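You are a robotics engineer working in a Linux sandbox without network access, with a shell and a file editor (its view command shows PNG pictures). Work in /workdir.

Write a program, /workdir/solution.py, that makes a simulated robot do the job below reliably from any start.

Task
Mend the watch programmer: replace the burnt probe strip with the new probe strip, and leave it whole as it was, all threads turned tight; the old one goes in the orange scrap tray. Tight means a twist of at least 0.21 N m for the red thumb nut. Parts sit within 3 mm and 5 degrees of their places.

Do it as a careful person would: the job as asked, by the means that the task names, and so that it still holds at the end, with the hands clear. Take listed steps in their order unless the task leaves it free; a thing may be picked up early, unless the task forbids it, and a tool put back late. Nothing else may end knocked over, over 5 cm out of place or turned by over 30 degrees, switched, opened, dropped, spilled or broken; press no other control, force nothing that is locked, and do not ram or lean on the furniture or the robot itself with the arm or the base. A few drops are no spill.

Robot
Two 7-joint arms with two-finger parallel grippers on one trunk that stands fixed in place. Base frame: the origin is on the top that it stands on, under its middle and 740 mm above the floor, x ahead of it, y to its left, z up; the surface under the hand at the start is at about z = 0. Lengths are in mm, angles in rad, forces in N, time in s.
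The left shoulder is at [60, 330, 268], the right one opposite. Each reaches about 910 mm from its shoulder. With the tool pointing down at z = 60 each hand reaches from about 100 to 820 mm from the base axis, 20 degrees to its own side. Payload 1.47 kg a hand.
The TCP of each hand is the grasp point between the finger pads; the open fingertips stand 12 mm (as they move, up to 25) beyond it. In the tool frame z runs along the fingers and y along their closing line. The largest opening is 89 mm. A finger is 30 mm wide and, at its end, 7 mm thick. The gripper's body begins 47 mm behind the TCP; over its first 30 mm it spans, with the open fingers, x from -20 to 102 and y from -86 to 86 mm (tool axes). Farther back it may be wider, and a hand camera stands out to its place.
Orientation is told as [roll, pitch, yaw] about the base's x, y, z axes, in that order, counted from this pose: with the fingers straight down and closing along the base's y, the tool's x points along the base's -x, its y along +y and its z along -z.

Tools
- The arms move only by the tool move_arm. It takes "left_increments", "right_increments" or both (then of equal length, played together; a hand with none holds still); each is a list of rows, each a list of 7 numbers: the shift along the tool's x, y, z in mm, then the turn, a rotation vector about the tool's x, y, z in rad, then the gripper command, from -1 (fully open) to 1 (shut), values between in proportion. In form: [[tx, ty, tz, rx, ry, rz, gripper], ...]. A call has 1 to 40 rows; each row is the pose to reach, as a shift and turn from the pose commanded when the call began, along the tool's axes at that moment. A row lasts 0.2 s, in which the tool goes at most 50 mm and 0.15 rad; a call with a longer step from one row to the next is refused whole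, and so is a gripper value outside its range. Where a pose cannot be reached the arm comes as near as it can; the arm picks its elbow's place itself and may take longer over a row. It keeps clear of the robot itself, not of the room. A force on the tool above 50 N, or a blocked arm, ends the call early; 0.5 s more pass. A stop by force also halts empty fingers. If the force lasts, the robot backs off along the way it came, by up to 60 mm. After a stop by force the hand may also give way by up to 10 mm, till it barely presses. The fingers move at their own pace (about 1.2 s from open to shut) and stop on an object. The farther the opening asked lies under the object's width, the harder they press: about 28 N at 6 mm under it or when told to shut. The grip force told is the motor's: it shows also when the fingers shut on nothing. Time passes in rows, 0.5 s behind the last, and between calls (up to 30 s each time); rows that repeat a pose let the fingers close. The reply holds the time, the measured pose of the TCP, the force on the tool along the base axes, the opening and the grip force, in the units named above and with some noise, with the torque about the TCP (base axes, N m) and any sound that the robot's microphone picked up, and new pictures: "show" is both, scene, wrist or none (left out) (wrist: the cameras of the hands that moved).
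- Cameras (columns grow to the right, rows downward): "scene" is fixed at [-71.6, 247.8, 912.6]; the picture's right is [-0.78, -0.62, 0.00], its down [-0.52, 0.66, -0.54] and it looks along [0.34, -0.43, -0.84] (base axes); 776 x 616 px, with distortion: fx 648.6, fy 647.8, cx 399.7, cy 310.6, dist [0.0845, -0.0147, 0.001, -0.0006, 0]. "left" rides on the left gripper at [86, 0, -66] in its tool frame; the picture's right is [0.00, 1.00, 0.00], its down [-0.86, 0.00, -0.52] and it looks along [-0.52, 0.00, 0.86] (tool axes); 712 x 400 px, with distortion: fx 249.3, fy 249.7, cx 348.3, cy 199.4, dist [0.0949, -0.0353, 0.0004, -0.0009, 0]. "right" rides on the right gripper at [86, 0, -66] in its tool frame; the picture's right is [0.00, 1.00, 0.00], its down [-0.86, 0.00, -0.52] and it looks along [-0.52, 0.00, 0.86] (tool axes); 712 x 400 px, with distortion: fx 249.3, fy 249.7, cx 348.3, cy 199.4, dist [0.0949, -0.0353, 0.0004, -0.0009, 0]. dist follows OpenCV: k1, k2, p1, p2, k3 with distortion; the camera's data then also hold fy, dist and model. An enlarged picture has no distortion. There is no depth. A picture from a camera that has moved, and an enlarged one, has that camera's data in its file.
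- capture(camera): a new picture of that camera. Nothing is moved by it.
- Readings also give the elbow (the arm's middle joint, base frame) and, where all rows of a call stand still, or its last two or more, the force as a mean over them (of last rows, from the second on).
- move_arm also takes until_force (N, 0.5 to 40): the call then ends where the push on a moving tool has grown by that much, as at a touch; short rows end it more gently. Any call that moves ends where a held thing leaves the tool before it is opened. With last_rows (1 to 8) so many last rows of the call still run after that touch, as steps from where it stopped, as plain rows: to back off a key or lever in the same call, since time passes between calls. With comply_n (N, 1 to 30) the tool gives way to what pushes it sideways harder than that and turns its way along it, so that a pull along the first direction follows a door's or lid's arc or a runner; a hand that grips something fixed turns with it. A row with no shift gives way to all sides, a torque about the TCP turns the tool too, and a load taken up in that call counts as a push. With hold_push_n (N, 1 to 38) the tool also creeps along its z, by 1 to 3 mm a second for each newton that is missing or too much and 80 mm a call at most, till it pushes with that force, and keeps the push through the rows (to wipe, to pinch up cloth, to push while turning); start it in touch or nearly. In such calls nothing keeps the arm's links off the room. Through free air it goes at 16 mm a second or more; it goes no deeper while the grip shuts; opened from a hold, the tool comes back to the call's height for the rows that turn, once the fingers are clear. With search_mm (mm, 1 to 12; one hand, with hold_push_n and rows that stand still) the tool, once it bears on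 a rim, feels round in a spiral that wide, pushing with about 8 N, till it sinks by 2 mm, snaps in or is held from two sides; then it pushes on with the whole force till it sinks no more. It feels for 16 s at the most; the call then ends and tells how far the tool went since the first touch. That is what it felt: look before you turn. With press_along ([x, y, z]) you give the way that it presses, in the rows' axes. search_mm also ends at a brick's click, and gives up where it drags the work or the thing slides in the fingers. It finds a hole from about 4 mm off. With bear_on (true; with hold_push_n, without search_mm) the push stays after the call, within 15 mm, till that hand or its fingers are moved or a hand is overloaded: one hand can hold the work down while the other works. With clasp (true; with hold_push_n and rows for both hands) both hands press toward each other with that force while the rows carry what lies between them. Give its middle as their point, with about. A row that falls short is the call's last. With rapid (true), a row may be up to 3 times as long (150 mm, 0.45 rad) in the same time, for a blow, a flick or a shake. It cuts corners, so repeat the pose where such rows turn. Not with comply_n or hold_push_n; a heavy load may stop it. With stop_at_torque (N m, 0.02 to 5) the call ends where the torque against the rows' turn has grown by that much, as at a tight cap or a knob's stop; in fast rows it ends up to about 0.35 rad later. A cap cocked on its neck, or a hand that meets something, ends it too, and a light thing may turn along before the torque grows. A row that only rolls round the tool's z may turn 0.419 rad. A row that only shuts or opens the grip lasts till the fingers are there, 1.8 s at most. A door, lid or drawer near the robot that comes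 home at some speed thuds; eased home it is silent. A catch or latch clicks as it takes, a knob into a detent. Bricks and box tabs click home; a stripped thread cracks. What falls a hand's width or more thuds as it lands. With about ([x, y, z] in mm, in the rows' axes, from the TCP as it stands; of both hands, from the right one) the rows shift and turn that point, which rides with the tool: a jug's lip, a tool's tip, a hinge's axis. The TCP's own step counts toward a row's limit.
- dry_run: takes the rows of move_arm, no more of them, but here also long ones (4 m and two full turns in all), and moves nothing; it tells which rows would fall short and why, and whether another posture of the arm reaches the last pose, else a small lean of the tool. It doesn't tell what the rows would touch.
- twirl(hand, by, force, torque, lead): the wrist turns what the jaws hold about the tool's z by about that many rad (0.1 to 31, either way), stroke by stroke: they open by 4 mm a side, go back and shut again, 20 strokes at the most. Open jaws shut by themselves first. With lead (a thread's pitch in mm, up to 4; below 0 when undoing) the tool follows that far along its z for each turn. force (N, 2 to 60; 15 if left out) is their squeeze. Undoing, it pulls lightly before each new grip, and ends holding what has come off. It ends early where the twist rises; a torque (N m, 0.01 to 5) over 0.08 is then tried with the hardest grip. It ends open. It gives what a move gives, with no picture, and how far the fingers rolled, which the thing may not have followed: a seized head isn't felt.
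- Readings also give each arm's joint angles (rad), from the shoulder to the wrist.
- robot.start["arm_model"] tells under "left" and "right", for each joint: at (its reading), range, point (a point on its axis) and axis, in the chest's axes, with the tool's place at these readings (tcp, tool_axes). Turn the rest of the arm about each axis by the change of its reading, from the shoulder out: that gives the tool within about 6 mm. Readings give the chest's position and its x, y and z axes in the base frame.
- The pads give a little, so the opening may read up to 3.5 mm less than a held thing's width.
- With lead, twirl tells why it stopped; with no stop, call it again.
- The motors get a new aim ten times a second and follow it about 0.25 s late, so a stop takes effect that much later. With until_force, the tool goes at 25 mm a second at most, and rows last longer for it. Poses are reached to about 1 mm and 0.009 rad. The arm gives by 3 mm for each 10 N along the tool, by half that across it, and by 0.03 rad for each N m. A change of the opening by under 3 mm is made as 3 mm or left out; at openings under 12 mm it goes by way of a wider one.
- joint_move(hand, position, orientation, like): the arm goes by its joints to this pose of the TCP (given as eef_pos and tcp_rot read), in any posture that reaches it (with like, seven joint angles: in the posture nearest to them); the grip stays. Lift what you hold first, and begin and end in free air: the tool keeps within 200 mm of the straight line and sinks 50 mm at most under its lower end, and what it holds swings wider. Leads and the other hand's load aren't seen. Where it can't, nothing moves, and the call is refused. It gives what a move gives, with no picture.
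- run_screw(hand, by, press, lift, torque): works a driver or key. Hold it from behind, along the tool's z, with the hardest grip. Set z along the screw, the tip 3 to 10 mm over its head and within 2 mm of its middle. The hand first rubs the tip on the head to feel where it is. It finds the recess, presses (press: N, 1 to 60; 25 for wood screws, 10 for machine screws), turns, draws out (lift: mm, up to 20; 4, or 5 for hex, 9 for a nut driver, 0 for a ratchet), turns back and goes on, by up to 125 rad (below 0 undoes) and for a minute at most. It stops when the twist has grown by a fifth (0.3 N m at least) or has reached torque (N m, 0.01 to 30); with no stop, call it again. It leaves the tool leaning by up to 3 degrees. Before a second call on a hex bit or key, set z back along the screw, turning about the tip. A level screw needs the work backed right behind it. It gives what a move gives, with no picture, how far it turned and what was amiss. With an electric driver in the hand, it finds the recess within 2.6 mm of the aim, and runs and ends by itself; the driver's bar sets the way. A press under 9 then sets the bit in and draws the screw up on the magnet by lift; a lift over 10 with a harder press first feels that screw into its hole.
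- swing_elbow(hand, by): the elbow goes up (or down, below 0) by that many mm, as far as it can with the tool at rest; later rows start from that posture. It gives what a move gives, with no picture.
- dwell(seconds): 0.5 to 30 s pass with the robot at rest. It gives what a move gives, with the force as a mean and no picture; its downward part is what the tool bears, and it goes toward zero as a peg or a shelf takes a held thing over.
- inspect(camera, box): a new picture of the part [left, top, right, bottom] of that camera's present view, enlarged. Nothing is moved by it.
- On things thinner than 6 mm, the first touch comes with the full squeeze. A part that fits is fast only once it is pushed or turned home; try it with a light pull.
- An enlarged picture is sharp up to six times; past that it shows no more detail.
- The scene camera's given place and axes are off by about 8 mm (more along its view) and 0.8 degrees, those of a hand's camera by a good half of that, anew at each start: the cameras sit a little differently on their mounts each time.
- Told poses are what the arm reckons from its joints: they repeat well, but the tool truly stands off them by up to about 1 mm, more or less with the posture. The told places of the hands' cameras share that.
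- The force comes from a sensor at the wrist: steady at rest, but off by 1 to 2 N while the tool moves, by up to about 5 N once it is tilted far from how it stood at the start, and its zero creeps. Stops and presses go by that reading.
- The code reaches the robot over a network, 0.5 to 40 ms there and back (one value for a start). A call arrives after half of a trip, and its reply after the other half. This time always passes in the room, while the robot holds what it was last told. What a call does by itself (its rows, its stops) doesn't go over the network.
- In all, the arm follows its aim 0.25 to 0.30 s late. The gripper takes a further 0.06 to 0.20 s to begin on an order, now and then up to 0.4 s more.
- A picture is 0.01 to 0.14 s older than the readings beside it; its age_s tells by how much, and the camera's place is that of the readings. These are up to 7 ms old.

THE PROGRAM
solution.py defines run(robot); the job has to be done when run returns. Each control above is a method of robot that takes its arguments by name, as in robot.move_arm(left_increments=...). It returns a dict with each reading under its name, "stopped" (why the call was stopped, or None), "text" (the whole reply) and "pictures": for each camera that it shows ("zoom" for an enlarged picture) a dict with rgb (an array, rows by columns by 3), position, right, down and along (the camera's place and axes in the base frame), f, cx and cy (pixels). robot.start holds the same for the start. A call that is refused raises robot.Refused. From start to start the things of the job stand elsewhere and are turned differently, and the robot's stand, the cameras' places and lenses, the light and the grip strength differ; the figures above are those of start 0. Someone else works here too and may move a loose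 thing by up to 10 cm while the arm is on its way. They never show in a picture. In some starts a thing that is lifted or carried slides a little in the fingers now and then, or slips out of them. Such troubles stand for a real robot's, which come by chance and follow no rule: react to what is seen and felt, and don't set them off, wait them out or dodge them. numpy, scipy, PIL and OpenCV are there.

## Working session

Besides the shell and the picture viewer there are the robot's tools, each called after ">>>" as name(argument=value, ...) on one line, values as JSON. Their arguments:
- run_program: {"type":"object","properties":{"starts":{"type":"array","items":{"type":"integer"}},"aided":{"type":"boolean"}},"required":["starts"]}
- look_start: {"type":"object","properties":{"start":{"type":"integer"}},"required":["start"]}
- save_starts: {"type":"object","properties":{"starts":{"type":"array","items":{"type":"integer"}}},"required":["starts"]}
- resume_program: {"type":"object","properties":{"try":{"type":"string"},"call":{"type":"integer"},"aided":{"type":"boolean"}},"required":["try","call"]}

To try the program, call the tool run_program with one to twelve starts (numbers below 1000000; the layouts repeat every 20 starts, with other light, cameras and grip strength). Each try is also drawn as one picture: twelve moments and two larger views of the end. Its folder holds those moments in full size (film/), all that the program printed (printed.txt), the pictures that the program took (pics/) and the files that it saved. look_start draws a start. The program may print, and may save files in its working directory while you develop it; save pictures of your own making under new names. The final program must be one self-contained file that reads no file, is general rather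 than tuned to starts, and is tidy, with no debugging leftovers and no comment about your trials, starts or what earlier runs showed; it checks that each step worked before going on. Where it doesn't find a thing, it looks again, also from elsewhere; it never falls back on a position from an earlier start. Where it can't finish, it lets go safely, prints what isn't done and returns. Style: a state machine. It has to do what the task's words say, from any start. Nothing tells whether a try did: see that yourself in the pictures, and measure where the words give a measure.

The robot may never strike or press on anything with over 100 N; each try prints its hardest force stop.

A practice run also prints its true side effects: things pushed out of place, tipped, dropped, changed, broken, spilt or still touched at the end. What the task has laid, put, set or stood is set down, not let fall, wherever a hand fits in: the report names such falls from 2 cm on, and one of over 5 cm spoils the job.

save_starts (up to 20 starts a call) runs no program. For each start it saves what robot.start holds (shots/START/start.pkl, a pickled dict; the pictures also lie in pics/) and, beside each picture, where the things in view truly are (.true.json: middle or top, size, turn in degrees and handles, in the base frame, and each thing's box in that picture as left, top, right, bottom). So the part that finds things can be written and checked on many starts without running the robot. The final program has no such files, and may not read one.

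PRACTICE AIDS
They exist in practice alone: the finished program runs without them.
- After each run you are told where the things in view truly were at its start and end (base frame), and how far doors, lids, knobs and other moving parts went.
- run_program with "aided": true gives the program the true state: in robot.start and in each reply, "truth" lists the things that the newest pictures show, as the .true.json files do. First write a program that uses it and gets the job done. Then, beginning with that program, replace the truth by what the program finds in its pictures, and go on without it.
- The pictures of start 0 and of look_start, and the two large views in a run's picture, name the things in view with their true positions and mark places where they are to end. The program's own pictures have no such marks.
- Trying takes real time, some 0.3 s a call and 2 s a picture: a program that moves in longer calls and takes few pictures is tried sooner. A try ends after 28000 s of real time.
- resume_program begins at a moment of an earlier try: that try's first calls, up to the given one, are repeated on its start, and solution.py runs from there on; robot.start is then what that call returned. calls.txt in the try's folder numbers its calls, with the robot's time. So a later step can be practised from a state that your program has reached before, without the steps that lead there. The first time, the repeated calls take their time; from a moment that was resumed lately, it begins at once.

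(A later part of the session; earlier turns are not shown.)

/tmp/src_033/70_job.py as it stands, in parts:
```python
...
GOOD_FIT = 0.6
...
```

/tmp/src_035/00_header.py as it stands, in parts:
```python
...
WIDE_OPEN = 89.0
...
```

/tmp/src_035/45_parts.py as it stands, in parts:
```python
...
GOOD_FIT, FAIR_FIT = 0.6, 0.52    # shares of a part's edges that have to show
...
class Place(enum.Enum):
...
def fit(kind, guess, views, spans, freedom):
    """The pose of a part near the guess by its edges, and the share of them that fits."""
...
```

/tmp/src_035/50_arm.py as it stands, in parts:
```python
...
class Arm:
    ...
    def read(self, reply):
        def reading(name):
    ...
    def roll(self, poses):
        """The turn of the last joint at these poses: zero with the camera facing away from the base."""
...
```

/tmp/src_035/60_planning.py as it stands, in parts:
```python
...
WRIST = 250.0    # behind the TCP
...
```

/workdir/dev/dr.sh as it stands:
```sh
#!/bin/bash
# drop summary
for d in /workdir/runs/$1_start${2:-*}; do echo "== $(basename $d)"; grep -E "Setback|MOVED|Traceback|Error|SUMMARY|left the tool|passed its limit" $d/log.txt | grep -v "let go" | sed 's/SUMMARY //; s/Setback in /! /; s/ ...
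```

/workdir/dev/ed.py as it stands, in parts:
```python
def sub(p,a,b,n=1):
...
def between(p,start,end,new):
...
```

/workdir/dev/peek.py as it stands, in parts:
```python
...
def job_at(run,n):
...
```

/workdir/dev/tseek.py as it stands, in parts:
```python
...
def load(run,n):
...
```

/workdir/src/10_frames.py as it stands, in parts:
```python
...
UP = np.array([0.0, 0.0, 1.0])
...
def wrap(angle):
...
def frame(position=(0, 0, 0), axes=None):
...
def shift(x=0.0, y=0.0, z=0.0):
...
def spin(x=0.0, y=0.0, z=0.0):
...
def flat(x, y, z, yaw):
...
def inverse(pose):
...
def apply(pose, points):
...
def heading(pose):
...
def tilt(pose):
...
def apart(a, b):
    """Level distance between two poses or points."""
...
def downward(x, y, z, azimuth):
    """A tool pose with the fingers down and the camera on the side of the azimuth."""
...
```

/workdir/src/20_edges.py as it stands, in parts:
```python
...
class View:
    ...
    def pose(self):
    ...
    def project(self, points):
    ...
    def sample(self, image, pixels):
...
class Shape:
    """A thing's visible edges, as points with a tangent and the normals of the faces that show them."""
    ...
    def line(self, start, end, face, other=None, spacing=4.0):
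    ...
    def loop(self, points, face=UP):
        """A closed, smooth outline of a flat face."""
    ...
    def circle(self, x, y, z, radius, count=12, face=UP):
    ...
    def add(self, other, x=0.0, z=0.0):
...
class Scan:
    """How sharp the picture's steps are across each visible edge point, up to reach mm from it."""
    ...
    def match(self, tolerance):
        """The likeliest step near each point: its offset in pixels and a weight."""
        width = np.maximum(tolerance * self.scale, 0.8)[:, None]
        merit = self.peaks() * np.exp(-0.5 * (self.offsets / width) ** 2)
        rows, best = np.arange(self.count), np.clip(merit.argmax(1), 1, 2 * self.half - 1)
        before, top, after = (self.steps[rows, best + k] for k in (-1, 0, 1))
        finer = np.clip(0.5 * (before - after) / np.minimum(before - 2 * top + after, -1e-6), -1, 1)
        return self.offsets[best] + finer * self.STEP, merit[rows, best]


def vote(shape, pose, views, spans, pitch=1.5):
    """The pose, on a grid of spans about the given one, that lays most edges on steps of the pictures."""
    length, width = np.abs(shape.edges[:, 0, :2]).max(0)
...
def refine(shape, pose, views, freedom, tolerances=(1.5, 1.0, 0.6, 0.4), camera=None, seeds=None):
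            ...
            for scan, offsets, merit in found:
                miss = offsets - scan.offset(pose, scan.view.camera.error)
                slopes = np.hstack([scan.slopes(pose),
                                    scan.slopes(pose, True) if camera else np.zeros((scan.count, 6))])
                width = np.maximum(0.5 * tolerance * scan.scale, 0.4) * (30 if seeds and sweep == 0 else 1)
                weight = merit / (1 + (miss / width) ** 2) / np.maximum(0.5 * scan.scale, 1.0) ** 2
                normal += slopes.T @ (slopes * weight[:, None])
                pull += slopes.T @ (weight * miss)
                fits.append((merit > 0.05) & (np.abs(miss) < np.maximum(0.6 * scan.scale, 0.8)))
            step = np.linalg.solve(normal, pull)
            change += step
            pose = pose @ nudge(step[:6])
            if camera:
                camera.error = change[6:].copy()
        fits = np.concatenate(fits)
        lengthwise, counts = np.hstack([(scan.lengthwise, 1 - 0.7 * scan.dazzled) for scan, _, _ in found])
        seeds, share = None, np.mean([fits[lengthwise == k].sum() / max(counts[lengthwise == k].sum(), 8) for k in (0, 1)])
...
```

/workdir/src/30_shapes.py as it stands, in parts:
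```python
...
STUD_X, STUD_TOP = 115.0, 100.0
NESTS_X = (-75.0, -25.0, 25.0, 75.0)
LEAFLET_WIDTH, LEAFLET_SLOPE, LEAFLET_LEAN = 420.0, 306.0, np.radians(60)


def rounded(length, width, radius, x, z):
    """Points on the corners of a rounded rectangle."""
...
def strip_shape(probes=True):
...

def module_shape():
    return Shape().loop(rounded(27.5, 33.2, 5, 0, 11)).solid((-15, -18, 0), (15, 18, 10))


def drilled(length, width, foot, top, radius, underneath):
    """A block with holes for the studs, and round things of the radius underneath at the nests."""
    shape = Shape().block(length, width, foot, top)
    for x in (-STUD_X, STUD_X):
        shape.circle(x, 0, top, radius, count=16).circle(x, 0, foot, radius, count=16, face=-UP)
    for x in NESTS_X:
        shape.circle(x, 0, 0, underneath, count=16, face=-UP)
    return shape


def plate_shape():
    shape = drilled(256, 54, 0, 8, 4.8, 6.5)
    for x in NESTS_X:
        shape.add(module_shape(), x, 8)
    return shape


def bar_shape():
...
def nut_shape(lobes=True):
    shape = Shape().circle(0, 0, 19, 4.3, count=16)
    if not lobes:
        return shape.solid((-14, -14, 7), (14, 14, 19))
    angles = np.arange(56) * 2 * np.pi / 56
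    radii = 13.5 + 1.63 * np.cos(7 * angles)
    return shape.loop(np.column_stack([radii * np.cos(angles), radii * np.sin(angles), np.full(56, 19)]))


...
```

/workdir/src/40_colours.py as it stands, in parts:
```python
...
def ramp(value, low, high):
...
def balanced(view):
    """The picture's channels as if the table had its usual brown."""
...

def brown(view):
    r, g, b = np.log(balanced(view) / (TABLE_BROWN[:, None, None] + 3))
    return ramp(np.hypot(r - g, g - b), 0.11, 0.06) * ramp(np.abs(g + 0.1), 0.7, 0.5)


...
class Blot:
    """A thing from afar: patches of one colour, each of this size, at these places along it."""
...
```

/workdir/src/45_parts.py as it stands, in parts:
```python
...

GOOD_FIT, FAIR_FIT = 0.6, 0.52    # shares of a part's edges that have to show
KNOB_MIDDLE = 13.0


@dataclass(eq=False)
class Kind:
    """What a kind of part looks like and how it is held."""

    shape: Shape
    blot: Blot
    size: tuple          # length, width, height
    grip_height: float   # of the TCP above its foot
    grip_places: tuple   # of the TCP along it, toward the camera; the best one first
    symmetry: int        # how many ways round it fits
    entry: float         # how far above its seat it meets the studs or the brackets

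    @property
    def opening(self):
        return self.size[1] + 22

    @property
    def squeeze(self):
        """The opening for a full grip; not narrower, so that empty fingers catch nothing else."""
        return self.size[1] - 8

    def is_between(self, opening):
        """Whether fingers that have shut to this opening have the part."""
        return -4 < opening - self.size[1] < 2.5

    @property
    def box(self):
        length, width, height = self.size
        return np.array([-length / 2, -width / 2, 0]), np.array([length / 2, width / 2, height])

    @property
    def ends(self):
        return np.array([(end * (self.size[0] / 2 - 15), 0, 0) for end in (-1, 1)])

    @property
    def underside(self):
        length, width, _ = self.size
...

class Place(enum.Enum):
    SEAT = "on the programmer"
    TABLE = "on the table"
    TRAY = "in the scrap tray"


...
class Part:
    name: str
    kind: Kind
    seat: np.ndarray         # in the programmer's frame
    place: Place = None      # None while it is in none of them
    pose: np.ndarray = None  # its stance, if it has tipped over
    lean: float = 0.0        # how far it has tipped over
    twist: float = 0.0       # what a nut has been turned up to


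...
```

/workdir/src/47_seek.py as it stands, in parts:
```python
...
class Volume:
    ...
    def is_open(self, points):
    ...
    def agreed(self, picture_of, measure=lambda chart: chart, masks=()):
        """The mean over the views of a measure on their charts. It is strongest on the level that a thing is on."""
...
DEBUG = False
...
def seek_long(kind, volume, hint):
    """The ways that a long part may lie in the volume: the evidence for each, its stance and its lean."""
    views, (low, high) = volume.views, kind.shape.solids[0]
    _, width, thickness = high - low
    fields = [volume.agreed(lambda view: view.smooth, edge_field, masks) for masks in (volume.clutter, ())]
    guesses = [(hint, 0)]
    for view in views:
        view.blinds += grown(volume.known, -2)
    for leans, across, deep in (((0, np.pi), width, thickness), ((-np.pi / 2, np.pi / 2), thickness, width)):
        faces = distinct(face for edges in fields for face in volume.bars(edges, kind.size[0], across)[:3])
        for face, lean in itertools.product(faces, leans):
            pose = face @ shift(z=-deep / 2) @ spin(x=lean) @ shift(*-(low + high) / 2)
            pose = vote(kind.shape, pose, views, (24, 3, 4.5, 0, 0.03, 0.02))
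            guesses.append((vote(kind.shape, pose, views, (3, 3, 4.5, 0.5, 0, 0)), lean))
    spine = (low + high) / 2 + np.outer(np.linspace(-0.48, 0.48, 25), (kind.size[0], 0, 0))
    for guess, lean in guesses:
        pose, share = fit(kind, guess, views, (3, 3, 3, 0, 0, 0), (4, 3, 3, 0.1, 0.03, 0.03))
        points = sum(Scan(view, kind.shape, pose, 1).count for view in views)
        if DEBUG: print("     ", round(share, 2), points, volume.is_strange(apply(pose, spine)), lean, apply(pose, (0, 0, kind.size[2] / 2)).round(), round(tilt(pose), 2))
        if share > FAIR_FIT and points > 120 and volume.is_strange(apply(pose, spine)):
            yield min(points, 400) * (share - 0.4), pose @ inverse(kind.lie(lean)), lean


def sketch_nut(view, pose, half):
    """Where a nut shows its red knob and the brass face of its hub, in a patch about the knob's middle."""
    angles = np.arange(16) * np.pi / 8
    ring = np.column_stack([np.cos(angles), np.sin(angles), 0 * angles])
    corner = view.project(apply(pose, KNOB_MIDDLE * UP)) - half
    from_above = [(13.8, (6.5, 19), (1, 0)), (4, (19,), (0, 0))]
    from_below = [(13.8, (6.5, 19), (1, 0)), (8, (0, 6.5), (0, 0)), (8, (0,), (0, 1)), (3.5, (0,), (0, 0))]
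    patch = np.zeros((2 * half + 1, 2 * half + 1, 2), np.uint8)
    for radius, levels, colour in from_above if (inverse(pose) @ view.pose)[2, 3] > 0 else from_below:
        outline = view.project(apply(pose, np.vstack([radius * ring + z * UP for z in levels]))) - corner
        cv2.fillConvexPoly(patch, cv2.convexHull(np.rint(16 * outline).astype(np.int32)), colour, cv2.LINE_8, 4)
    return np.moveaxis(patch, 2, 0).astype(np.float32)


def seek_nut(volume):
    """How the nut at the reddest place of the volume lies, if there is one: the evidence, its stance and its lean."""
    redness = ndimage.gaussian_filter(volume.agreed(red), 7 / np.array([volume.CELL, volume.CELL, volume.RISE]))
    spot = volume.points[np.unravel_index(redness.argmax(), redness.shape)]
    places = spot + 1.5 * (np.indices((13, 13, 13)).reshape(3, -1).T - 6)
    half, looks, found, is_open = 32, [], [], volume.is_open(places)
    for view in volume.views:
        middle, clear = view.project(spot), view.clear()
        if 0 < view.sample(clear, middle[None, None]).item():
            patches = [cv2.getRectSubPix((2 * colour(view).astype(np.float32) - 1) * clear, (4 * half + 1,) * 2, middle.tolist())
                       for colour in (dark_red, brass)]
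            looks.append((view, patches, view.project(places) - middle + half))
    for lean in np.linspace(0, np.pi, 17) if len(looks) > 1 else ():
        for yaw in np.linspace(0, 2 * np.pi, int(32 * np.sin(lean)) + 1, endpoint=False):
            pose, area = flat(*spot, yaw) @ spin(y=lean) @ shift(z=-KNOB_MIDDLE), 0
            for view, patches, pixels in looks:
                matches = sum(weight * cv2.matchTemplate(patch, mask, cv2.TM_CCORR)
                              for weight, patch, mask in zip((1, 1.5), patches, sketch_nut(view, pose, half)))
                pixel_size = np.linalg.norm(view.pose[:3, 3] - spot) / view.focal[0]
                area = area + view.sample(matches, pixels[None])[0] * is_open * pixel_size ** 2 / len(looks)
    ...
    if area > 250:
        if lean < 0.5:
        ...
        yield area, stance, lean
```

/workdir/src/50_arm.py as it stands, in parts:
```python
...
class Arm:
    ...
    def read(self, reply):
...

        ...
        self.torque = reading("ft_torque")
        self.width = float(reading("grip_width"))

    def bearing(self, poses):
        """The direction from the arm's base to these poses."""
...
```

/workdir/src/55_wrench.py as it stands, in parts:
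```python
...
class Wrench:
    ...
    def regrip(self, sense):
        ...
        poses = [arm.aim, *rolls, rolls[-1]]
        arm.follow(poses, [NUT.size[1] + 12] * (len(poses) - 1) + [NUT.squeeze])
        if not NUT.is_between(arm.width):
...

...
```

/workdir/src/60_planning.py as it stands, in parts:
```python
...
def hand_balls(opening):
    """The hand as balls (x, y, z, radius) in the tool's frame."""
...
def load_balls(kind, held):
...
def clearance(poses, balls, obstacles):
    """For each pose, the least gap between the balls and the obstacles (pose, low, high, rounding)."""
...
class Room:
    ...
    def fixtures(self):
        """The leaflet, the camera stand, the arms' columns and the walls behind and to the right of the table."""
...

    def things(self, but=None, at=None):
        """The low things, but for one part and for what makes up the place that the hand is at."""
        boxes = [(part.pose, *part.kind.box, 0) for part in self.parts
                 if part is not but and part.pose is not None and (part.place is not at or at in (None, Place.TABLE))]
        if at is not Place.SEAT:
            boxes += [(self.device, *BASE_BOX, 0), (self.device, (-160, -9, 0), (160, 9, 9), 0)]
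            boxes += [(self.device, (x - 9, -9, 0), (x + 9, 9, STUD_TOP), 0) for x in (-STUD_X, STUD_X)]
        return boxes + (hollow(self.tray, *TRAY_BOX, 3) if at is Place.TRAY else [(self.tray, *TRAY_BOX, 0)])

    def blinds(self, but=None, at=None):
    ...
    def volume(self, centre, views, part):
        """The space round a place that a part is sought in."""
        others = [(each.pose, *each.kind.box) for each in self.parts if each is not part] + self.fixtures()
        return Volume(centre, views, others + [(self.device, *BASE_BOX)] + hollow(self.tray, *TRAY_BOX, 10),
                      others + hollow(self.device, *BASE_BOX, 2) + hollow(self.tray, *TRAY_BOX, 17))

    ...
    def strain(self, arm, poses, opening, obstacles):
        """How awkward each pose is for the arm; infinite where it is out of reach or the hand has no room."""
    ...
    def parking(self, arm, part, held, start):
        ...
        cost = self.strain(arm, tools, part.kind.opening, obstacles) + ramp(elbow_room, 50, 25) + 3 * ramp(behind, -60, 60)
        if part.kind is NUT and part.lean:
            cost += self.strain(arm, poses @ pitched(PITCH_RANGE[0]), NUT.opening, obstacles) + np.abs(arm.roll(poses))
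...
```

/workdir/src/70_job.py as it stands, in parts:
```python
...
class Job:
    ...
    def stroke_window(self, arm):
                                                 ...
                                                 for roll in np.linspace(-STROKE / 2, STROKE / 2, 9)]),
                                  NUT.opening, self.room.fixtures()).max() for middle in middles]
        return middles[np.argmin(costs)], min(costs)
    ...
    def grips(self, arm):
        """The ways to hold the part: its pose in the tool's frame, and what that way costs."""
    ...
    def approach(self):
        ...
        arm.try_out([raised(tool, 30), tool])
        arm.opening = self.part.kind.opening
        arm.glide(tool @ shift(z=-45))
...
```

View /workdir/m0.png

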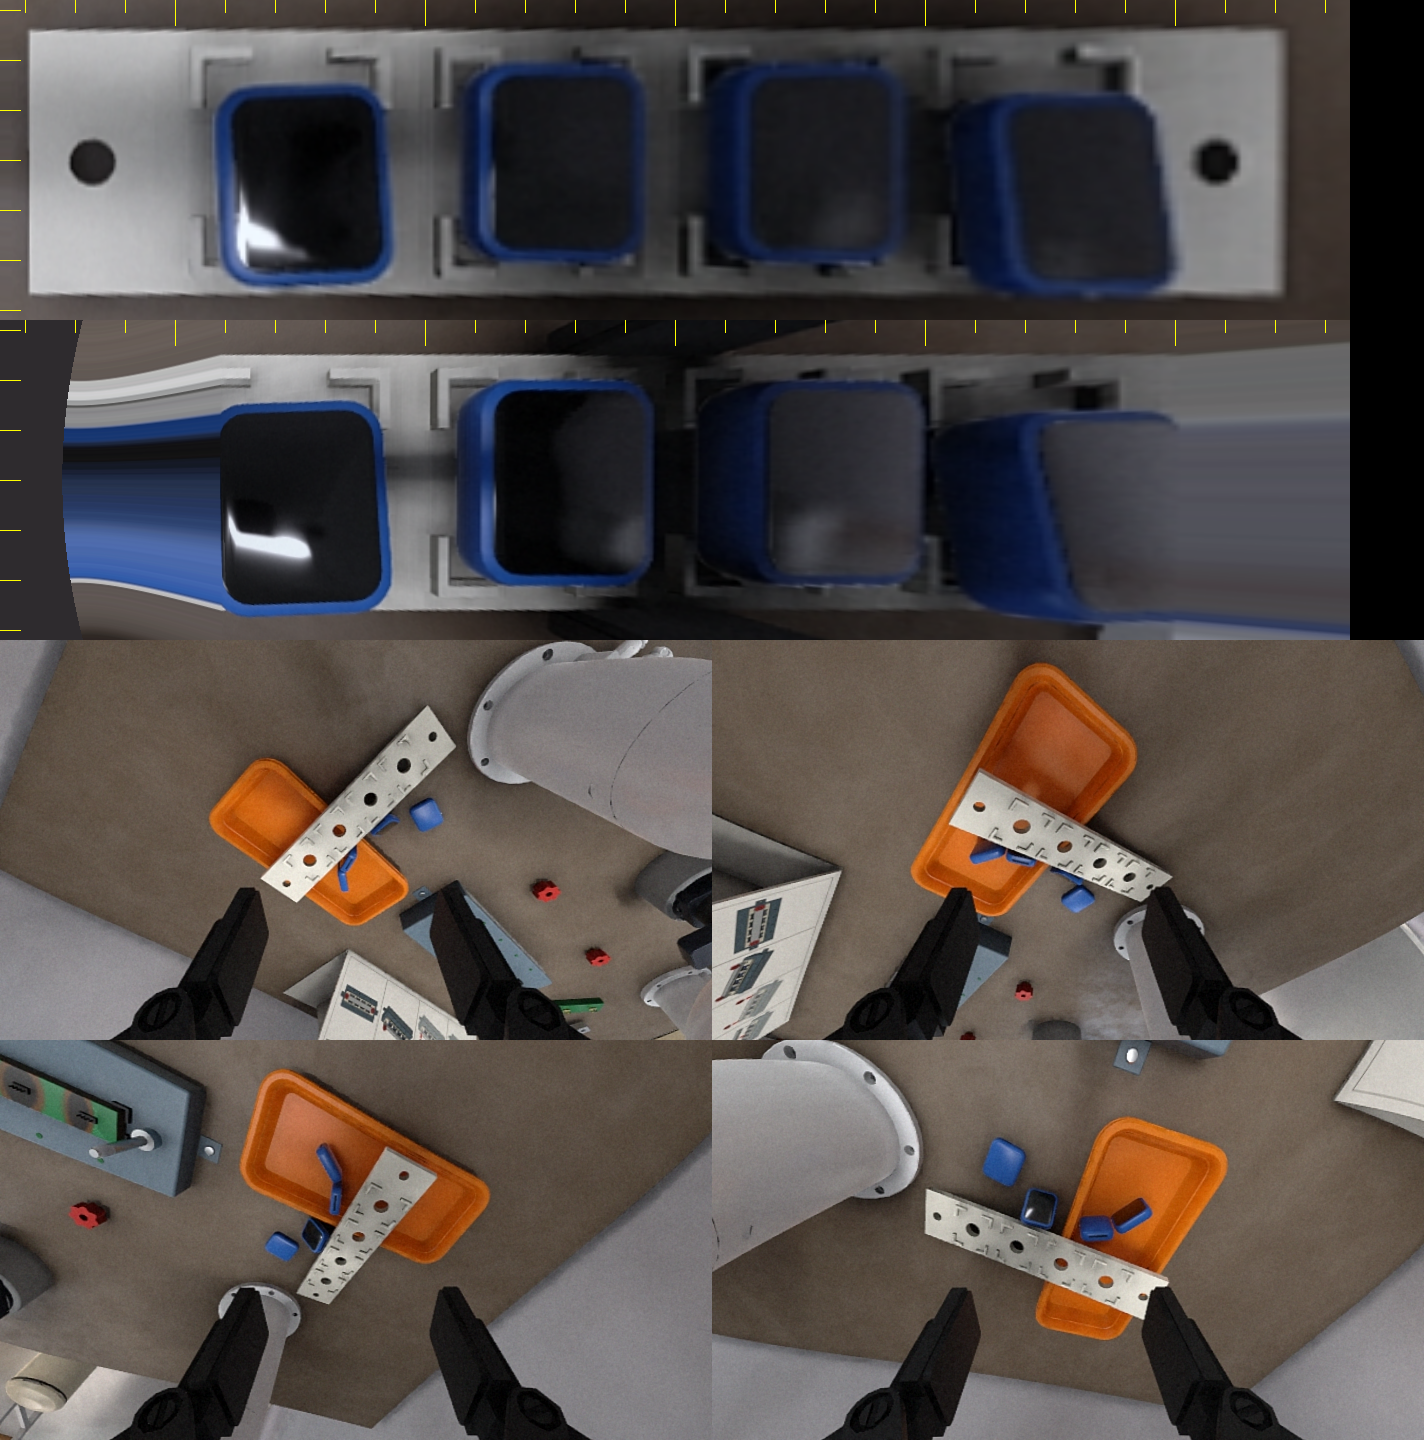

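```bash
cd /workdir; dev/dr.sh 035 9; dev/dr.sh 035 3 40 | tail -22; cat > /tmp/a.py <<'E'
exec(open('/workdir/dev/peek.py').read())
for run in ('035_start9','035_start0'):
    job=job_at(run,10**6); p=job.part; room=job.room; pose=p.pose
    print(run,p.name,p.lean,(inverse(room.device)@pose)[:3,3],wrap(heading(pose)-heading(room.device)),tilt(pose),[ (q.name,q.place) for q in room.parts])
    obstacles=room.fixtures()+room.things(p,None)
    for arm in job.arms:
        for held,c in job.grips(arm)[:17:2]:
            tool=pose@inverse(held)
            gaps=[clearance(tool[None],hand_balls(p.kind.opening),[o])[0] for o in obstacles]
            print(arm.side,round(c,1),'roll %.1f'%arm.roll(tool),'reach %.0f'%apart(tool@shift(z=-WRIST),arm.base),'gap',round(min(gaps),1),int(np.argmin(gaps))-len(room.fixtures()))
E
python3 /tmp/a.py
```

```text
== 035_start9
drop right nut to TABLE row 10 of 40 foot [ 97 -54 78]
exam True None lean 1.6 tilt 0.00 [ 229 -183 50] ([230, -182, 49], 90)
! PLAN: no hand can take the right nut to its place
exam True None lean 1.6 tilt 0.00 [ 229 -183 52] ([230, -182, 49], 90)
! PLAN: no hand can take the right nut to its place
exam True None lean 1.8 tilt 0.00 [ 229 -183 51] ([230, -182, 49], 90)
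! PLAN: no hand can take the right nut to its place
exam True None lean 1.6 tilt 0.00 [ 229 -183 52] ([230, -182, 49], 90)
! PLAN: no hand can take the right nut to its place
exam True None lean 1.6 tilt 0.00 [ 229 -183 52] ([230, -182, 49], 90)
! PLAN: no hand can take the right nut to its place
exam True None lean 1.8 tilt 0.00 [ 229 -183 51] ([230, -182, 49], 90)
! PLAN: no hand can take the right nut to its place
exam True None lean 1.8 tilt 0.00 [ 229 -183 51] ([230, -182, 49], 90)
! PLAN: no hand can take the right nut to its place
calls 204 clock 494 left ['right nut on the table']
== 035_start3
drop right nut to TABLE row 15 of 51 foot [251 0 48]
exam True None lean 3.1 tilt 0.00 [ 277 -452 14] ([278, -452, 14], 180)
exam True None lean 1.6 tilt 0.00 [ 455 -647 14] ([454, -647, 14], 90)
exam True TABLE lean 0 tilt 0.00 [ 447 -647 10] ([447, -647, 10], 0)
! RELEASE: the right arm falls short
exam False None lean 0 tilt 0.00 [320 104 10] ([322, 106, 6], 0)
! SEARCH: the right arm falls short
exam False None lean 0 tilt 0.00 [320 104 10] ([322, 106, 6], 0)
! SEARCH: the right arm falls short
exam False None lean 0 tilt 0.00 [320 104 10] ([322, 106, 6], 0)
exam True TABLE lean 0 tilt 0.00 [322 104 10] ([322, 106, 6], 0)
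! VERIFY: the new strip isn't seen on the programmer
exam True None lean 0 tilt 0.03 [ 230 -198 48] ([230, -198, 47], 2)
exam True TABLE lean 0 tilt 0.00 [ 111 -137 10] ([112, -137, 10], 0)
! ENTER: the clamp bar doesn't go in
drop left nut to SEAT row 2 of 11 foot [-200 -16 42]
exam True None lean 3.1 tilt 0.00 [176 -34 10] ([209, 23, 22], 0)
exam True None lean 1.6 tilt 0.00 [211 87 14] ([210, 89, 14], 90)
exam True TABLE lean 0 tilt 0.00 [200 84 10] ([201, 86, 10], 0)
calls 796 clock 1489 left []
035_start9 right thumb nut 1.7671458676442586 [ 78.19 -47.72  35.1 ] 1.369048430929837 1.4901161193847656e-08 [('left thumb nut', <Place.TABLE: 'on the table'>), ('right thumb nut', None), ('clamp bar', <Place.SEAT: 'on the programmer'>), ('nest plate', <Place.SEAT: 'on the programmer'>), ('burnt probe strip', <Place.SEAT: 'on the programmer'>), ('new probe strip', <Place.TABLE: 'on the table'>)]
left inf roll 1.0 reach 577 gap -6.7 2
left inf roll 1.4 reach 542 gap -1.9 2
left inf roll 2.2 reach 542 gap -16.2 8
left inf roll 3.0 reach 542 gap -16.0 2
left inf roll -2.5 reach 542 gap -14.9 2
left inf roll -1.7 reach 542 gap -1.9 2
left inf roll -0.9 reach 542 gap -16.2 8
left inf roll -0.1 reach 542 gap -16.0 2
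left inf roll 0.7 reach 542 gap -14.9 2
right inf roll -0.9 reach 272 gap -6.7 2
right inf roll -0.5 reach 226 gap -1.9 2
right inf roll 0.3 reach 226 gap -16.2 8
right inf roll 1.1 reach 226 gap -16.0 2
right inf roll 1.8 reach 226 gap -14.9 2
right inf roll 2.6 reach 226 gap -1.9 2
right inf roll -2.9 reach 226 gap -16.2 8
right inf roll -2.1 reach 226 gap -16.0 2
right inf roll -1.3 reach 226 gap -14.9 2
035_start0 clamp bar -1.5707963267948966 [-53.67  65.75   0.  ] 3.133303187935147 0.0 [('left thumb nut', <Place.TABLE: 'on the table'>), ('right thumb nut', <Place.TABLE: 'on the table'>), ('clamp bar', None), ('nest plate', <Place.SEAT: 'on the programmer'>), ('burnt probe strip', <Place.SEAT: 'on the programmer'>), ('new probe strip', <Place.TABLE: 'on the table'>)]
left inf roll 2.6 reach 448 gap -22.0 2
left inf roll 2.6 reach 459 gap -22.0 2
left inf roll -0.5 reach 459 gap -22.0 2
right inf roll 0.7 reach 365 gap -22.0 2
right inf roll 0.7 reach 356 gap -22.0 2
right inf roll -2.4 reach 356 gap -22.0 2
```

```bash
cd /workdir; grep -n "RELEASE: the right arm" -B14 -A34 runs/035_start3/log.txt | grep -v "  fit " | cut -c1-230; python3 - <<'E'
import pickle
s=pickle.load(open('/workdir/shots/0/start.pkl','rb')); print(s['arm_model']['left']['range'],s['arm_model']['right']['range'])
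E
```

```text
99-[203 467s] GRASP  
102-   seen 0.88 [-0.17  0.1  -0.77]
103-[212 474s] LIFT  
104-   share 0.84 of 0.88
105-   hold d [ 0.  0. -0.] [0 1 0] | true-est [ 0.7 -0.4 -0.6] span 11 est tilt 1
106-[214 478s] CARRY  
107-   share 0.81 of 0.88
108-   hold d [ 0.7 -0.3 -0.2] [ 0 -2 -3] | true-est [ 1.8  0.6 -0.7] span 12 est tilt 7
109-[216 482s] LOWER  
110-   down [ 1.2 -0.1 -0.4] [-0.4  0.2 -2.6] [-0.03 -0.07  0.  ]
111-[220 489s] RELEASE  
112-   !! 222 right hand out of reach, approached as far as the arm can: row 5 (row 5: joint 1 at its end (1 is at the shoulder); short by 26.0 mm and 0.0 rad)
113:Setback in RELEASE: the right arm falls short
114-[222 492s] RECOVER  
115-[224 494s] FIND  
116-   !! 225 right hand out of reach, approached as far as the arm can: row 3 (row 3: joint 1 at its end (1 is at the shoulder); short by 10.0 mm and 0.0 rad)
117-   !! 226 right hand out of reach, approached as far as the arm can: row 2 (row 2: joint 1 at its end (1 is at the shoulder); short by 17.0 mm and 0.0 rad)
118-   !! 227 right hand out of reach, approached as far as the arm can: row 2 (row 2: joint 1 at its end (1 is at the shoulder); short by 38.0 mm and 0.017 rad)
119-   !! 228 right hand out of reach, approached as far as the arm can: row 2 (row 2: joint 1 at its end (1 is at the shoulder); short by 33.0 mm and 0.017 rad)
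120-SUMMARY exam False None lean 0.0 tilt 0.00 [320. 104.  10.] ([322.0, 106.0, 6.0], 0)
121-[228 498s] SEARCH  
122-   !! 229 right hand out of reach, approached as far as the arm can: row 2 (row 2: joint 1 at its end (1 is at the shoulder); short by 28.0 mm and 0.017 rad)
123-Setback in SEARCH: the right arm falls short
124-[229 499s] RECOVER  
125-[229 499s] FIND  
126-   !! 230 right hand out of reach, approached as far as the arm can: row 2 (row 2: joint 1 at its end (1 is at the shoulder); short by 18.0 mm and 0.017 rad)
127-   !! 231 right hand out of reach, approached as far as the arm can: row 2 (row 2: joint 1 at its end (1 is at the shoulder); short by 16.0 mm and 0.017 rad)
128-   !! 232 right hand out of reach, approached as far as the arm can: row 2 (row 2: joint 1 at its end (1 is at the shoulder); short by 13.0 mm and 0.017 rad)
129-   !! 233 right hand out of reach, approached as far as the arm can: row 2 (row 2: joint 1 at its end (1 is at the shoulder); short by 11.0 mm and 0.017 rad)
130-SUMMARY exam False None lean 0.0 tilt 0.00 [320. 104.  10.] ([322.0, 106.0, 6.0], 0)
131-[233 503s] SEARCH  
132-   !! 234 right hand out of reach, approached as far as the arm can: row 2 (row 2: joint 1 at its end (1 is at the shoulder); short by 10.0 mm and 0.017 rad)
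133-Setback in SEARCH: the right arm falls short
134-[234 504s] RECOVER  
135-[234 504s] FIND  
136-   !! 235 right hand out of reach, approached as far as the arm can: row 2 (row 2: joint 1 at its end (1 is at the shoulder); short by 8.0 mm and 0.017 rad)
137-   !! 236 right hand out of reach, approached as far as the arm can: row 2 (row 2: joint 1 at its end (1 is at the shoulder); short by 7.0 mm and 0.017 rad)
138-   !! 237 right hand out of reach, approached as far as the arm can: row 2 (row 2: joint 1 at its end (1 is at the shoulder); short by 5.0 mm and 0.017 rad)
139-   !! 238 right hand out of reach, approached as far as the arm can: row 2 (row 2: joint 1 at its end (1 is at the shoulder); short by 5.0 mm and 0.017 rad)
140-SUMMARY exam False None lean 0.0 tilt 0.00 [320. 104.  10.] ([322.0, 106.0, 6.0], 0)
141-[238 508s] SEARCH  
[[-3.05433, 3.05433], [-2.02458, 2.05949], [-3.05433, 3.05433], [-0.05236, 3.15905], [-3.05433, 3.05433], [-1.65806, 3.10669], [-3.05433, 3.05433]] [[-3.05433, 3.05433], [-2.02458, 2.05949], [-3.05433, 3.05433], [-0.05236, 3.15905], [-3.05433, 3.05433], [-1.65806, 3.10669], [-3.05433, 3.05433]]
```

```bash
cd /workdir; cat > /tmp/e.py <<'E'
exec(open('/workdir/dev/ed.py').read())
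K='/workdir/src/47_seek.py'
# ---- shapes
between(S,'def module_shape():','def drilled(','''def module_shape(sides=True):
    """A watch module shows the outline of its display."""
    shape = Shape().loop(rounded(*DISPLAY, 0, 11)).solid((-15, -18, 0), (15, 18, 10))
    for side in (-1, 1) if sides else ():
        shape.line((-10, side * DISPLAY[1] / 2, 11), (10, side * DISPLAY[1] / 2, 11), UP, spacing=2.5)
        shape.line((side * DISPLAY[0] / 2, -12, 11), (side * DISPLAY[0] / 2, 12, 11), UP)
    return shape


''')
sub(S,"NESTS_X = (-75.0, -25.0, 25.0, 75.0)\n","NESTS_X = (-75.0, -25.0, 25.0, 75.0)\nDISPLAY = (27.5, 33.2, 5)    # length, width, radius of the corners\n")
sub(S,'''def plate_shape():
    shape = drilled(256, 54, 0, 8, 4.8, 6.5)
    for x in NESTS_X:
        shape.add(module_shape(), x, 8)
    return shape
''','''def plate_shape(modules=True):
    shape = drilled(256, 54, 0, 8, 4.8, 6.5)
    for x in NESTS_X:
        if modules:
            shape.add(module_shape(sides=False), x, 8)
            continue
        shape.circle(x, 0, 8, 6.5, count=8)
        for end, side in itertools.product((-1, 1), repeat=2):
            shape.line((x + end * 19, side * 9, 12), (x + end * 19, side * 24, 12), UP)
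    return shape
''')
sub(S,'''    shape = Shape().circle(0, 0, 19, 4.3, count=16)
    if not lobes:
        return shape.solid((-14, -14, 7), (14, 14, 19))
''','''    shape = Shape().circle(0, 0, 19, 4.3, count=16).solid((-14, -14, 7), (14, 14, 19))
    if not lobes:
        return shape
''')
# ---- colours
sub(C,'''def brown(view):''','''def blue(view):
    r, g, b = balanced(view)
    return ramp((b - r) / b, 0.48, 0.62) * ramp((b - g) / b, 0.22, 0.36) * ramp(b, 25, 45)


def black(view):
    r, g, b = balanced(view)
    return ramp(g, 110, 80) * ramp(np.abs(b - r) / (b + 20), 0.4, 0.25) * (1 - brown(view))


def brown(view):''')
# ---- kinds
between(P,'GOOD_FIT, FAIR_FIT','class Place(','''GOOD_FIT, FAIR_FIT = 0.6, 0.52    # shares of a part's edges that have to show


def prism(length, width, radius, *levels):
    return np.vstack([rounded(length, width, radius, 0, z) for z in levels])


@dataclass
class Sketch:
    """A small part in two colours. Its layers are convex solids, each with how much it shows of both."""

    colours: tuple
    middle: float        # the height of its body's middle
    turns: tuple         # about its own axis, that make it look different
    from_above: list
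    from_below: list

    def draw(self, view, pose, half):
        """Where it shows each colour, in a patch about its middle."""
        corner = view.project(apply(pose, self.middle * UP)) - half
        patch = np.zeros((2 * half + 1, 2 * half + 1, 2), np.uint8)
        for solid, shows in self.from_above if (inverse(pose) @ view.pose)[2, 3] > 0 else self.from_below:
            outline = cv2.convexHull(np.rint(16 * (view.project(apply(pose, solid)) - corner)).astype(np.int32))
            cv2.fillConvexPoly(patch, outline, shows, cv2.LINE_8, 4)
        return np.moveaxis(patch, 2, 0).astype(np.float32)


KNOB, HUB, CASE = prism(27.6, 27.6, 13.8, 6.5, 19), prism(16, 16, 8, 0, 6.5), prism(33, 39, 8, 1, 10)
NUT_SKETCH = Sketch((dark_red, brass), 13.0, (0,), [(KNOB, (2, 0)), (prism(8, 8, 4, 19), (0, 0))],
                    [(KNOB, (2, 0)), (HUB, (0, 0)), (prism(16, 16, 8, 0), (0, 3)), (prism(7, 7, 3.5, 0), (0, 0))])
MODULE_SKETCH = Sketch((blue, black), 5.5, np.arange(4) * np.pi / 4,
                       [(CASE, (2, 0)), (prism(*DISPLAY, 11), (0, 1))], [(CASE, (2, 0))])


@dataclass(eq=False)
class Kind:
    """What a kind of part looks like and how it is held."""

    shape: Shape
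    blot: Blot
    size: tuple          # length, width, height
    grip_height: float   # of the TCP above its foot
    grip_places: tuple   # of the TCP along it, toward the camera; the best one first
    symmetry: int        # how many ways round it fits
    entry: float         # how far above its seat it meets the studs or the brackets
    sketch: Sketch = None

    @property
    def is_small(self):
        return self.size[0] < WIDE_OPEN

    @property
    def squeeze(self):
        """The opening for a full grip; not narrower, so that empty fingers catch nothing else."""
        return self.size[1] - 8

    def is_between(self, opening):
        """Whether fingers that have shut to this opening have the part."""
        return -4 < opening - self.size[1] < 2.5

    @property
    def box(self):
        length, width, height = self.size
        return np.array([-length / 2, -width / 2, 0]), np.array([length / 2, width / 2, height])

    @property
    def ends(self):
        return np.array([(end * (self.size[0] / 2 - 15), 0, 0) for end in (-1, 1)])

    @property
    def underside(self):
        length, width, _ = self.size
        return np.array([(x, y, 0) for x in np.linspace(-length / 2, length / 2, int(length / 20) + 2)
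                         for y in (-width / 2, 0, width / 2)])

    def lie(self, lean):
        """The pose of a part that has tipped over by lean, in its stance: a frame in the middle of its lowest side.

        A small part tips about the stance's y, a long one about its length.
        """
        length, width, height = self.size
        if not self.is_small:
            return shift(z=(width if lean % np.pi else height) / 2) @ spin(x=lean) @ shift(z=-height / 2)
        middle, sine, cosine = self.sketch.middle, np.sin(lean), np.cos(lean)
        rise = max((length / 2 - 1) * sine + (height - middle) * abs(cosine), 8 * sine + middle * cosine)
        return shift(z=rise) @ spin(y=lean) @ shift(z=-middle)


NUT = Kind(nut_shape(), Blot(red, 16, 26, 26), (30, 30, 19), 28.0, (0,), 7, 16.0, NUT_SKETCH)
MODULE = Kind(module_shape(), Blot(blue, 8, 33, 39), (33, 39, 11), 27.5, (0,), 2, 4.0, MODULE_SKETCH)
BAR = Kind(bar_shape(), Blot(not_brown, 14, 256, 26), (256, 24, 18), 30.0, (0, 12, -12), 2, 27.2)
PLATE = Kind(plate_shape(), Blot(not_brown, 8, 256, 54), (256, 54, 19), 22.5, (0, 8, -8), 1, 53.0)
BARE_PLATE = replace(PLATE, shape=plate_shape(modules=False), size=(256, 54, 12))
STRIP = Kind(strip_shape(), Blot(green, 10, 190, 30), (190, 30, 20), 26.0, (0, 15, 30, 45, 60, -20, -40, -60), 2, 5.0)
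BURNT_STRIP = replace(STRIP, shape=strip_shape(probes=False))


''')
sub(P,'''    SEAT = "on the programmer"''','''    SEAT = "in its seat"''')
sub(P,'''    seat: np.ndarray         # in the programmer's frame
    place: Place = None      # None while it is in none of them
    pose: np.ndarray = None  # its stance, if it has tipped over
    lean: float = 0.0        # how far it has tipped over
    twist: float = 0.0       # what a nut has been turned up to
''','''    seat: np.ndarray         # in the frame of its carrier, or else of the programmer
    place: Place = None      # None while it is in none of them
    carrier: "Part" = None
    pose: np.ndarray = None  # its stance, if it has tipped over; None while it rides on its carrier
    lean: float = 0.0        # how far it has tipped over
    twist: float = 0.0       # what a nut has been turned up to

    @property
    def opening(self):
        is_on_side = not self.kind.is_small and self.lean % np.pi
        return self.kind.size[2 if is_on_side else 1] + 22

    @property
    def needs_turning_over(self):
        return self.lean and not self.kind.is_small and self.kind is not BURNT_STRIP
''')
# ---- seek
between(K,'def sketch_nut','@@END' if False else 'def seek_nut(volume):','')
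s=open(K).read(); s=s[:s.index('def seek_nut(volume):')]+'''def seek_small(kind, volume):
    """How a small part lies where the volume has most of its colour: the evidence, its stance and its lean."""
    sketch, half = kind.sketch, 32
    amount = ndimage.gaussian_filter(volume.agreed(kind.blot.colour), 9 / np.array([volume.CELL] * 2 + [volume.RISE]))
    amount /= 1 + np.linalg.norm(volume.chart.points - volume.chart.points.mean((0, 1)), axis=2)[..., None] / 300
    spot = volume.points[np.unravel_index(amount.argmax(), amount.shape)]
    places = spot + 1.5 * (np.indices((25, 25, 13)).reshape(3, -1).T - (12, 12, 6))
    places, looks, found = places[volume.is_open(places)], [], []
    for view in volume.views:
        middle, clear = view.project(spot), view.clear()
        if 0 < view.sample(clear, middle[None, None]).item():
            pictures = [(2 * colour(view).astype(np.float32) - 1) * clear for colour in sketch.colours]
            patches = [cv2.getRectSubPix(picture, (4 * half + 1,) * 2, middle.tolist()) for picture in pictures]
            pixel_area = (np.linalg.norm(view.pose[:3, 3] - spot) / view.focal[0]) ** 2
            looks.append((view, patches, (view.project(places) - middle + half)[None], pixel_area))
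    if len(looks) < 2 or not len(places):
        return
    for lean, own in itertools.product(np.linspace(0, np.pi, 17), sketch.turns):
        for yaw in np.linspace(0, 2 * np.pi, int(32 * np.sin(lean)) + 1, endpoint=False):
            pose, area = flat(*spot, yaw) @ spin(y=lean) @ spin(z=own) @ shift(z=-sketch.middle), 0
            for view, patches, pixels, pixel_area in looks:
                masks = sketch.draw(view, pose, half)
                matches = sum(cv2.matchTemplate(*pair, cv2.TM_CCORR) for pair in zip(patches, masks))
                area = area + view.sample(matches, pixels)[0] * pixel_area / len(looks)
            foot = places[area.argmax()] - apply(kind.lie(lean), sketch.middle * UP)
            found.append((area.max(), flat(*foot, yaw + own * np.cos(lean) * (np.sin(lean) < 0.5)), lean))
    area, stance, lean = max(found, key=lambda way: way[0])
    if DEBUG: print("     small", spot, round(area), stance[:3, 3], round(np.degrees(heading(stance))), round(lean, 2))
    if area > 500:
        if lean < 0.5:
            spans = (3, 3, 6, 0, 0, 0.8 * (kind is MODULE))
            pose, share = fit(kind, stance, volume.views, spans, (3, 3, 3, 0.1, 0.1, 0.1))
            stance, lean = pose if share > GOOD_FIT else stance, 0
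        yield area, stance, lean
'''; open(K,'w').write(s)
sub(K,'''        points = sum(Scan(view, kind.shape, pose, 1).count for view in views)
''','''        scans = [scan for view in views if (scan := Scan(view, kind.shape, pose, 1.2)).count]
        points = sum(scan.count for scan in scans)
''')
sub(K,'''            yield min(points, 400) * (share - 0.4),''','''            marks = sum((scan.fits(*scan.match(0.4))[~scan.lengthwise] - 0.35).sum() for scan in scans)
            yield 200 * (share - 0.4) + marks,''')
sub(E,'''        return self.offsets[best] + finer * self.STEP, merit[rows, best]
''','''        return self.offsets[best] + finer * self.STEP, merit[rows, best]

    def fits(self, miss, merit):
        return (merit > 0.05) & (np.abs(miss) < np.maximum(0.6 * self.scale, 0.8))
''')
sub(E,"fits.append((merit > 0.05) & (np.abs(miss) < np.maximum(0.6 * scan.scale, 0.8)))","fits.append(scan.fits(miss, merit))")
# ---- arm
sub(A,'''        self.width = float(reading("grip_width"))
''','''        self.width = float(reading("grip_width"))
        self.is_wound_up = abs(reading("joint angles")[2]) > 1.5
''')
sub(W,"[NUT.size[1] + 12]","[NUT.size[1] + 12]")
# ---- room
between(G,'    def things(','        if at is not Place.SEAT:','''    def things(self, but=None, at=None):
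        """The low things, but for one part and for what makes up the place that the hand is at."""
        passed = [but]
        if at is Place.SEAT and but.carrier:
            passed, at = [but, but.carrier], None
        elif at in (Place.SEAT, Place.TRAY):
            passed += [part for part in self.parts if part.place is at]
        boxes = [(part.pose, *part.kind.box, 0) for part in self.parts if part not in passed and part.pose is not None]
''')
sub(G,'''        others = [(each.pose, *each.kind.box) for each in self.parts if each is not part] + self.fixtures()
''','''        others = self.fixtures() + [(each.pose @ each.kind.lie(each.lean), *solid) for each in self.parts
                                    if each is not part and each.pose is not None for solid in each.kind.shape.solids]
''')
sub(G,"part.kind.opening","part.opening",0)
sub(G,"if part.kind is NUT and part.lean:","if part.kind.is_small and part.lean:")
sub(G,"NUT.opening","part.opening")
s=open(G).read()+'''
    def drags(self, arm, part):
        """The best way to draw a part into the open with the fingertips on its top: what it costs, and two poses."""
        kind, stance = part.kind, part.pose
        top = apply(kind.lie(part.lean), list(itertools.product(*zip(*kind.box))))[:, 2].max()
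        things = self.things(part, Place.TRAY)
        beside = [box for box in things if apply(box[0], box[2])[2] > stance[2, 3] + 4]
        body = load_balls(kind, stance @ shift(z=5))
        best = (np.inf, None, None)
        for direction in np.arange(12) * np.pi / 6:
            pulls = np.array([shift(far * np.cos(direction), far * np.sin(direction)) for far in (0, 20, 40)])
            before, midway, after = clearance(pulls, body, self.fixtures() + beside)
            for x, azimuth in itertools.product((0, 0.35, -0.35), heading(stance) + np.arange(8) * np.pi / 4):
                tools = pulls @ downward(*apply(stance, (x * kind.size[0] * (not kind.is_small), 0, top + 27)), azimuth)
                cost = self.strain(arm, tools, 0, self.fixtures() + things).max() + 5 * abs(x) - min(after, 40) / 4
                if before <= midway < after and cost < best[0]:
                    best = (cost, tools[0], tools[-1])
        return best

    def meeting(self, giver, taker, lean, facing):
        """The giver's pose for a hand-over between the arms, with its camera facing ahead (1) or back (-1).

        Both tools tilt alike from the upright, so that the part's top faces the taker.
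        """
        half_turn = spin(x=-np.sign(giver.base[1] - taker.base[1]) * abs(lean) / 2)
        tool = frame(MEETING, half_turn[:3, :3]) @ downward(0, 0, 0, np.pi * (facing < 0))
        return tool
'''; open(G,'w').write(s)
E
python3 /tmp/e.py; grep -n "opening" src/70_job.py | head -30
```

```text
122:        balls = hand_balls(arm.opening)
133:        cost = self.room.strain(self.arm, np.array(poses), self.arm.opening, self.room.fixtures())
266:                                  NUT.opening, self.room.fixtures()).max() for middle in middles]
288:        strains = self.room.strain(arm, np.array([pose @ way for way, _ in ways]), kind.opening, obstacles)
303:        return list(zip(poses, room.strain(arm, np.array(poses) @ inverse(held), kind.opening, obstacles)))
416:        arm.opening = self.part.kind.opening
492:        if arm.width < arm.opening + 3:
646:        arm.grip(self.part.kind.opening)
678:            arm.grip(self.part.kind.opening)
```

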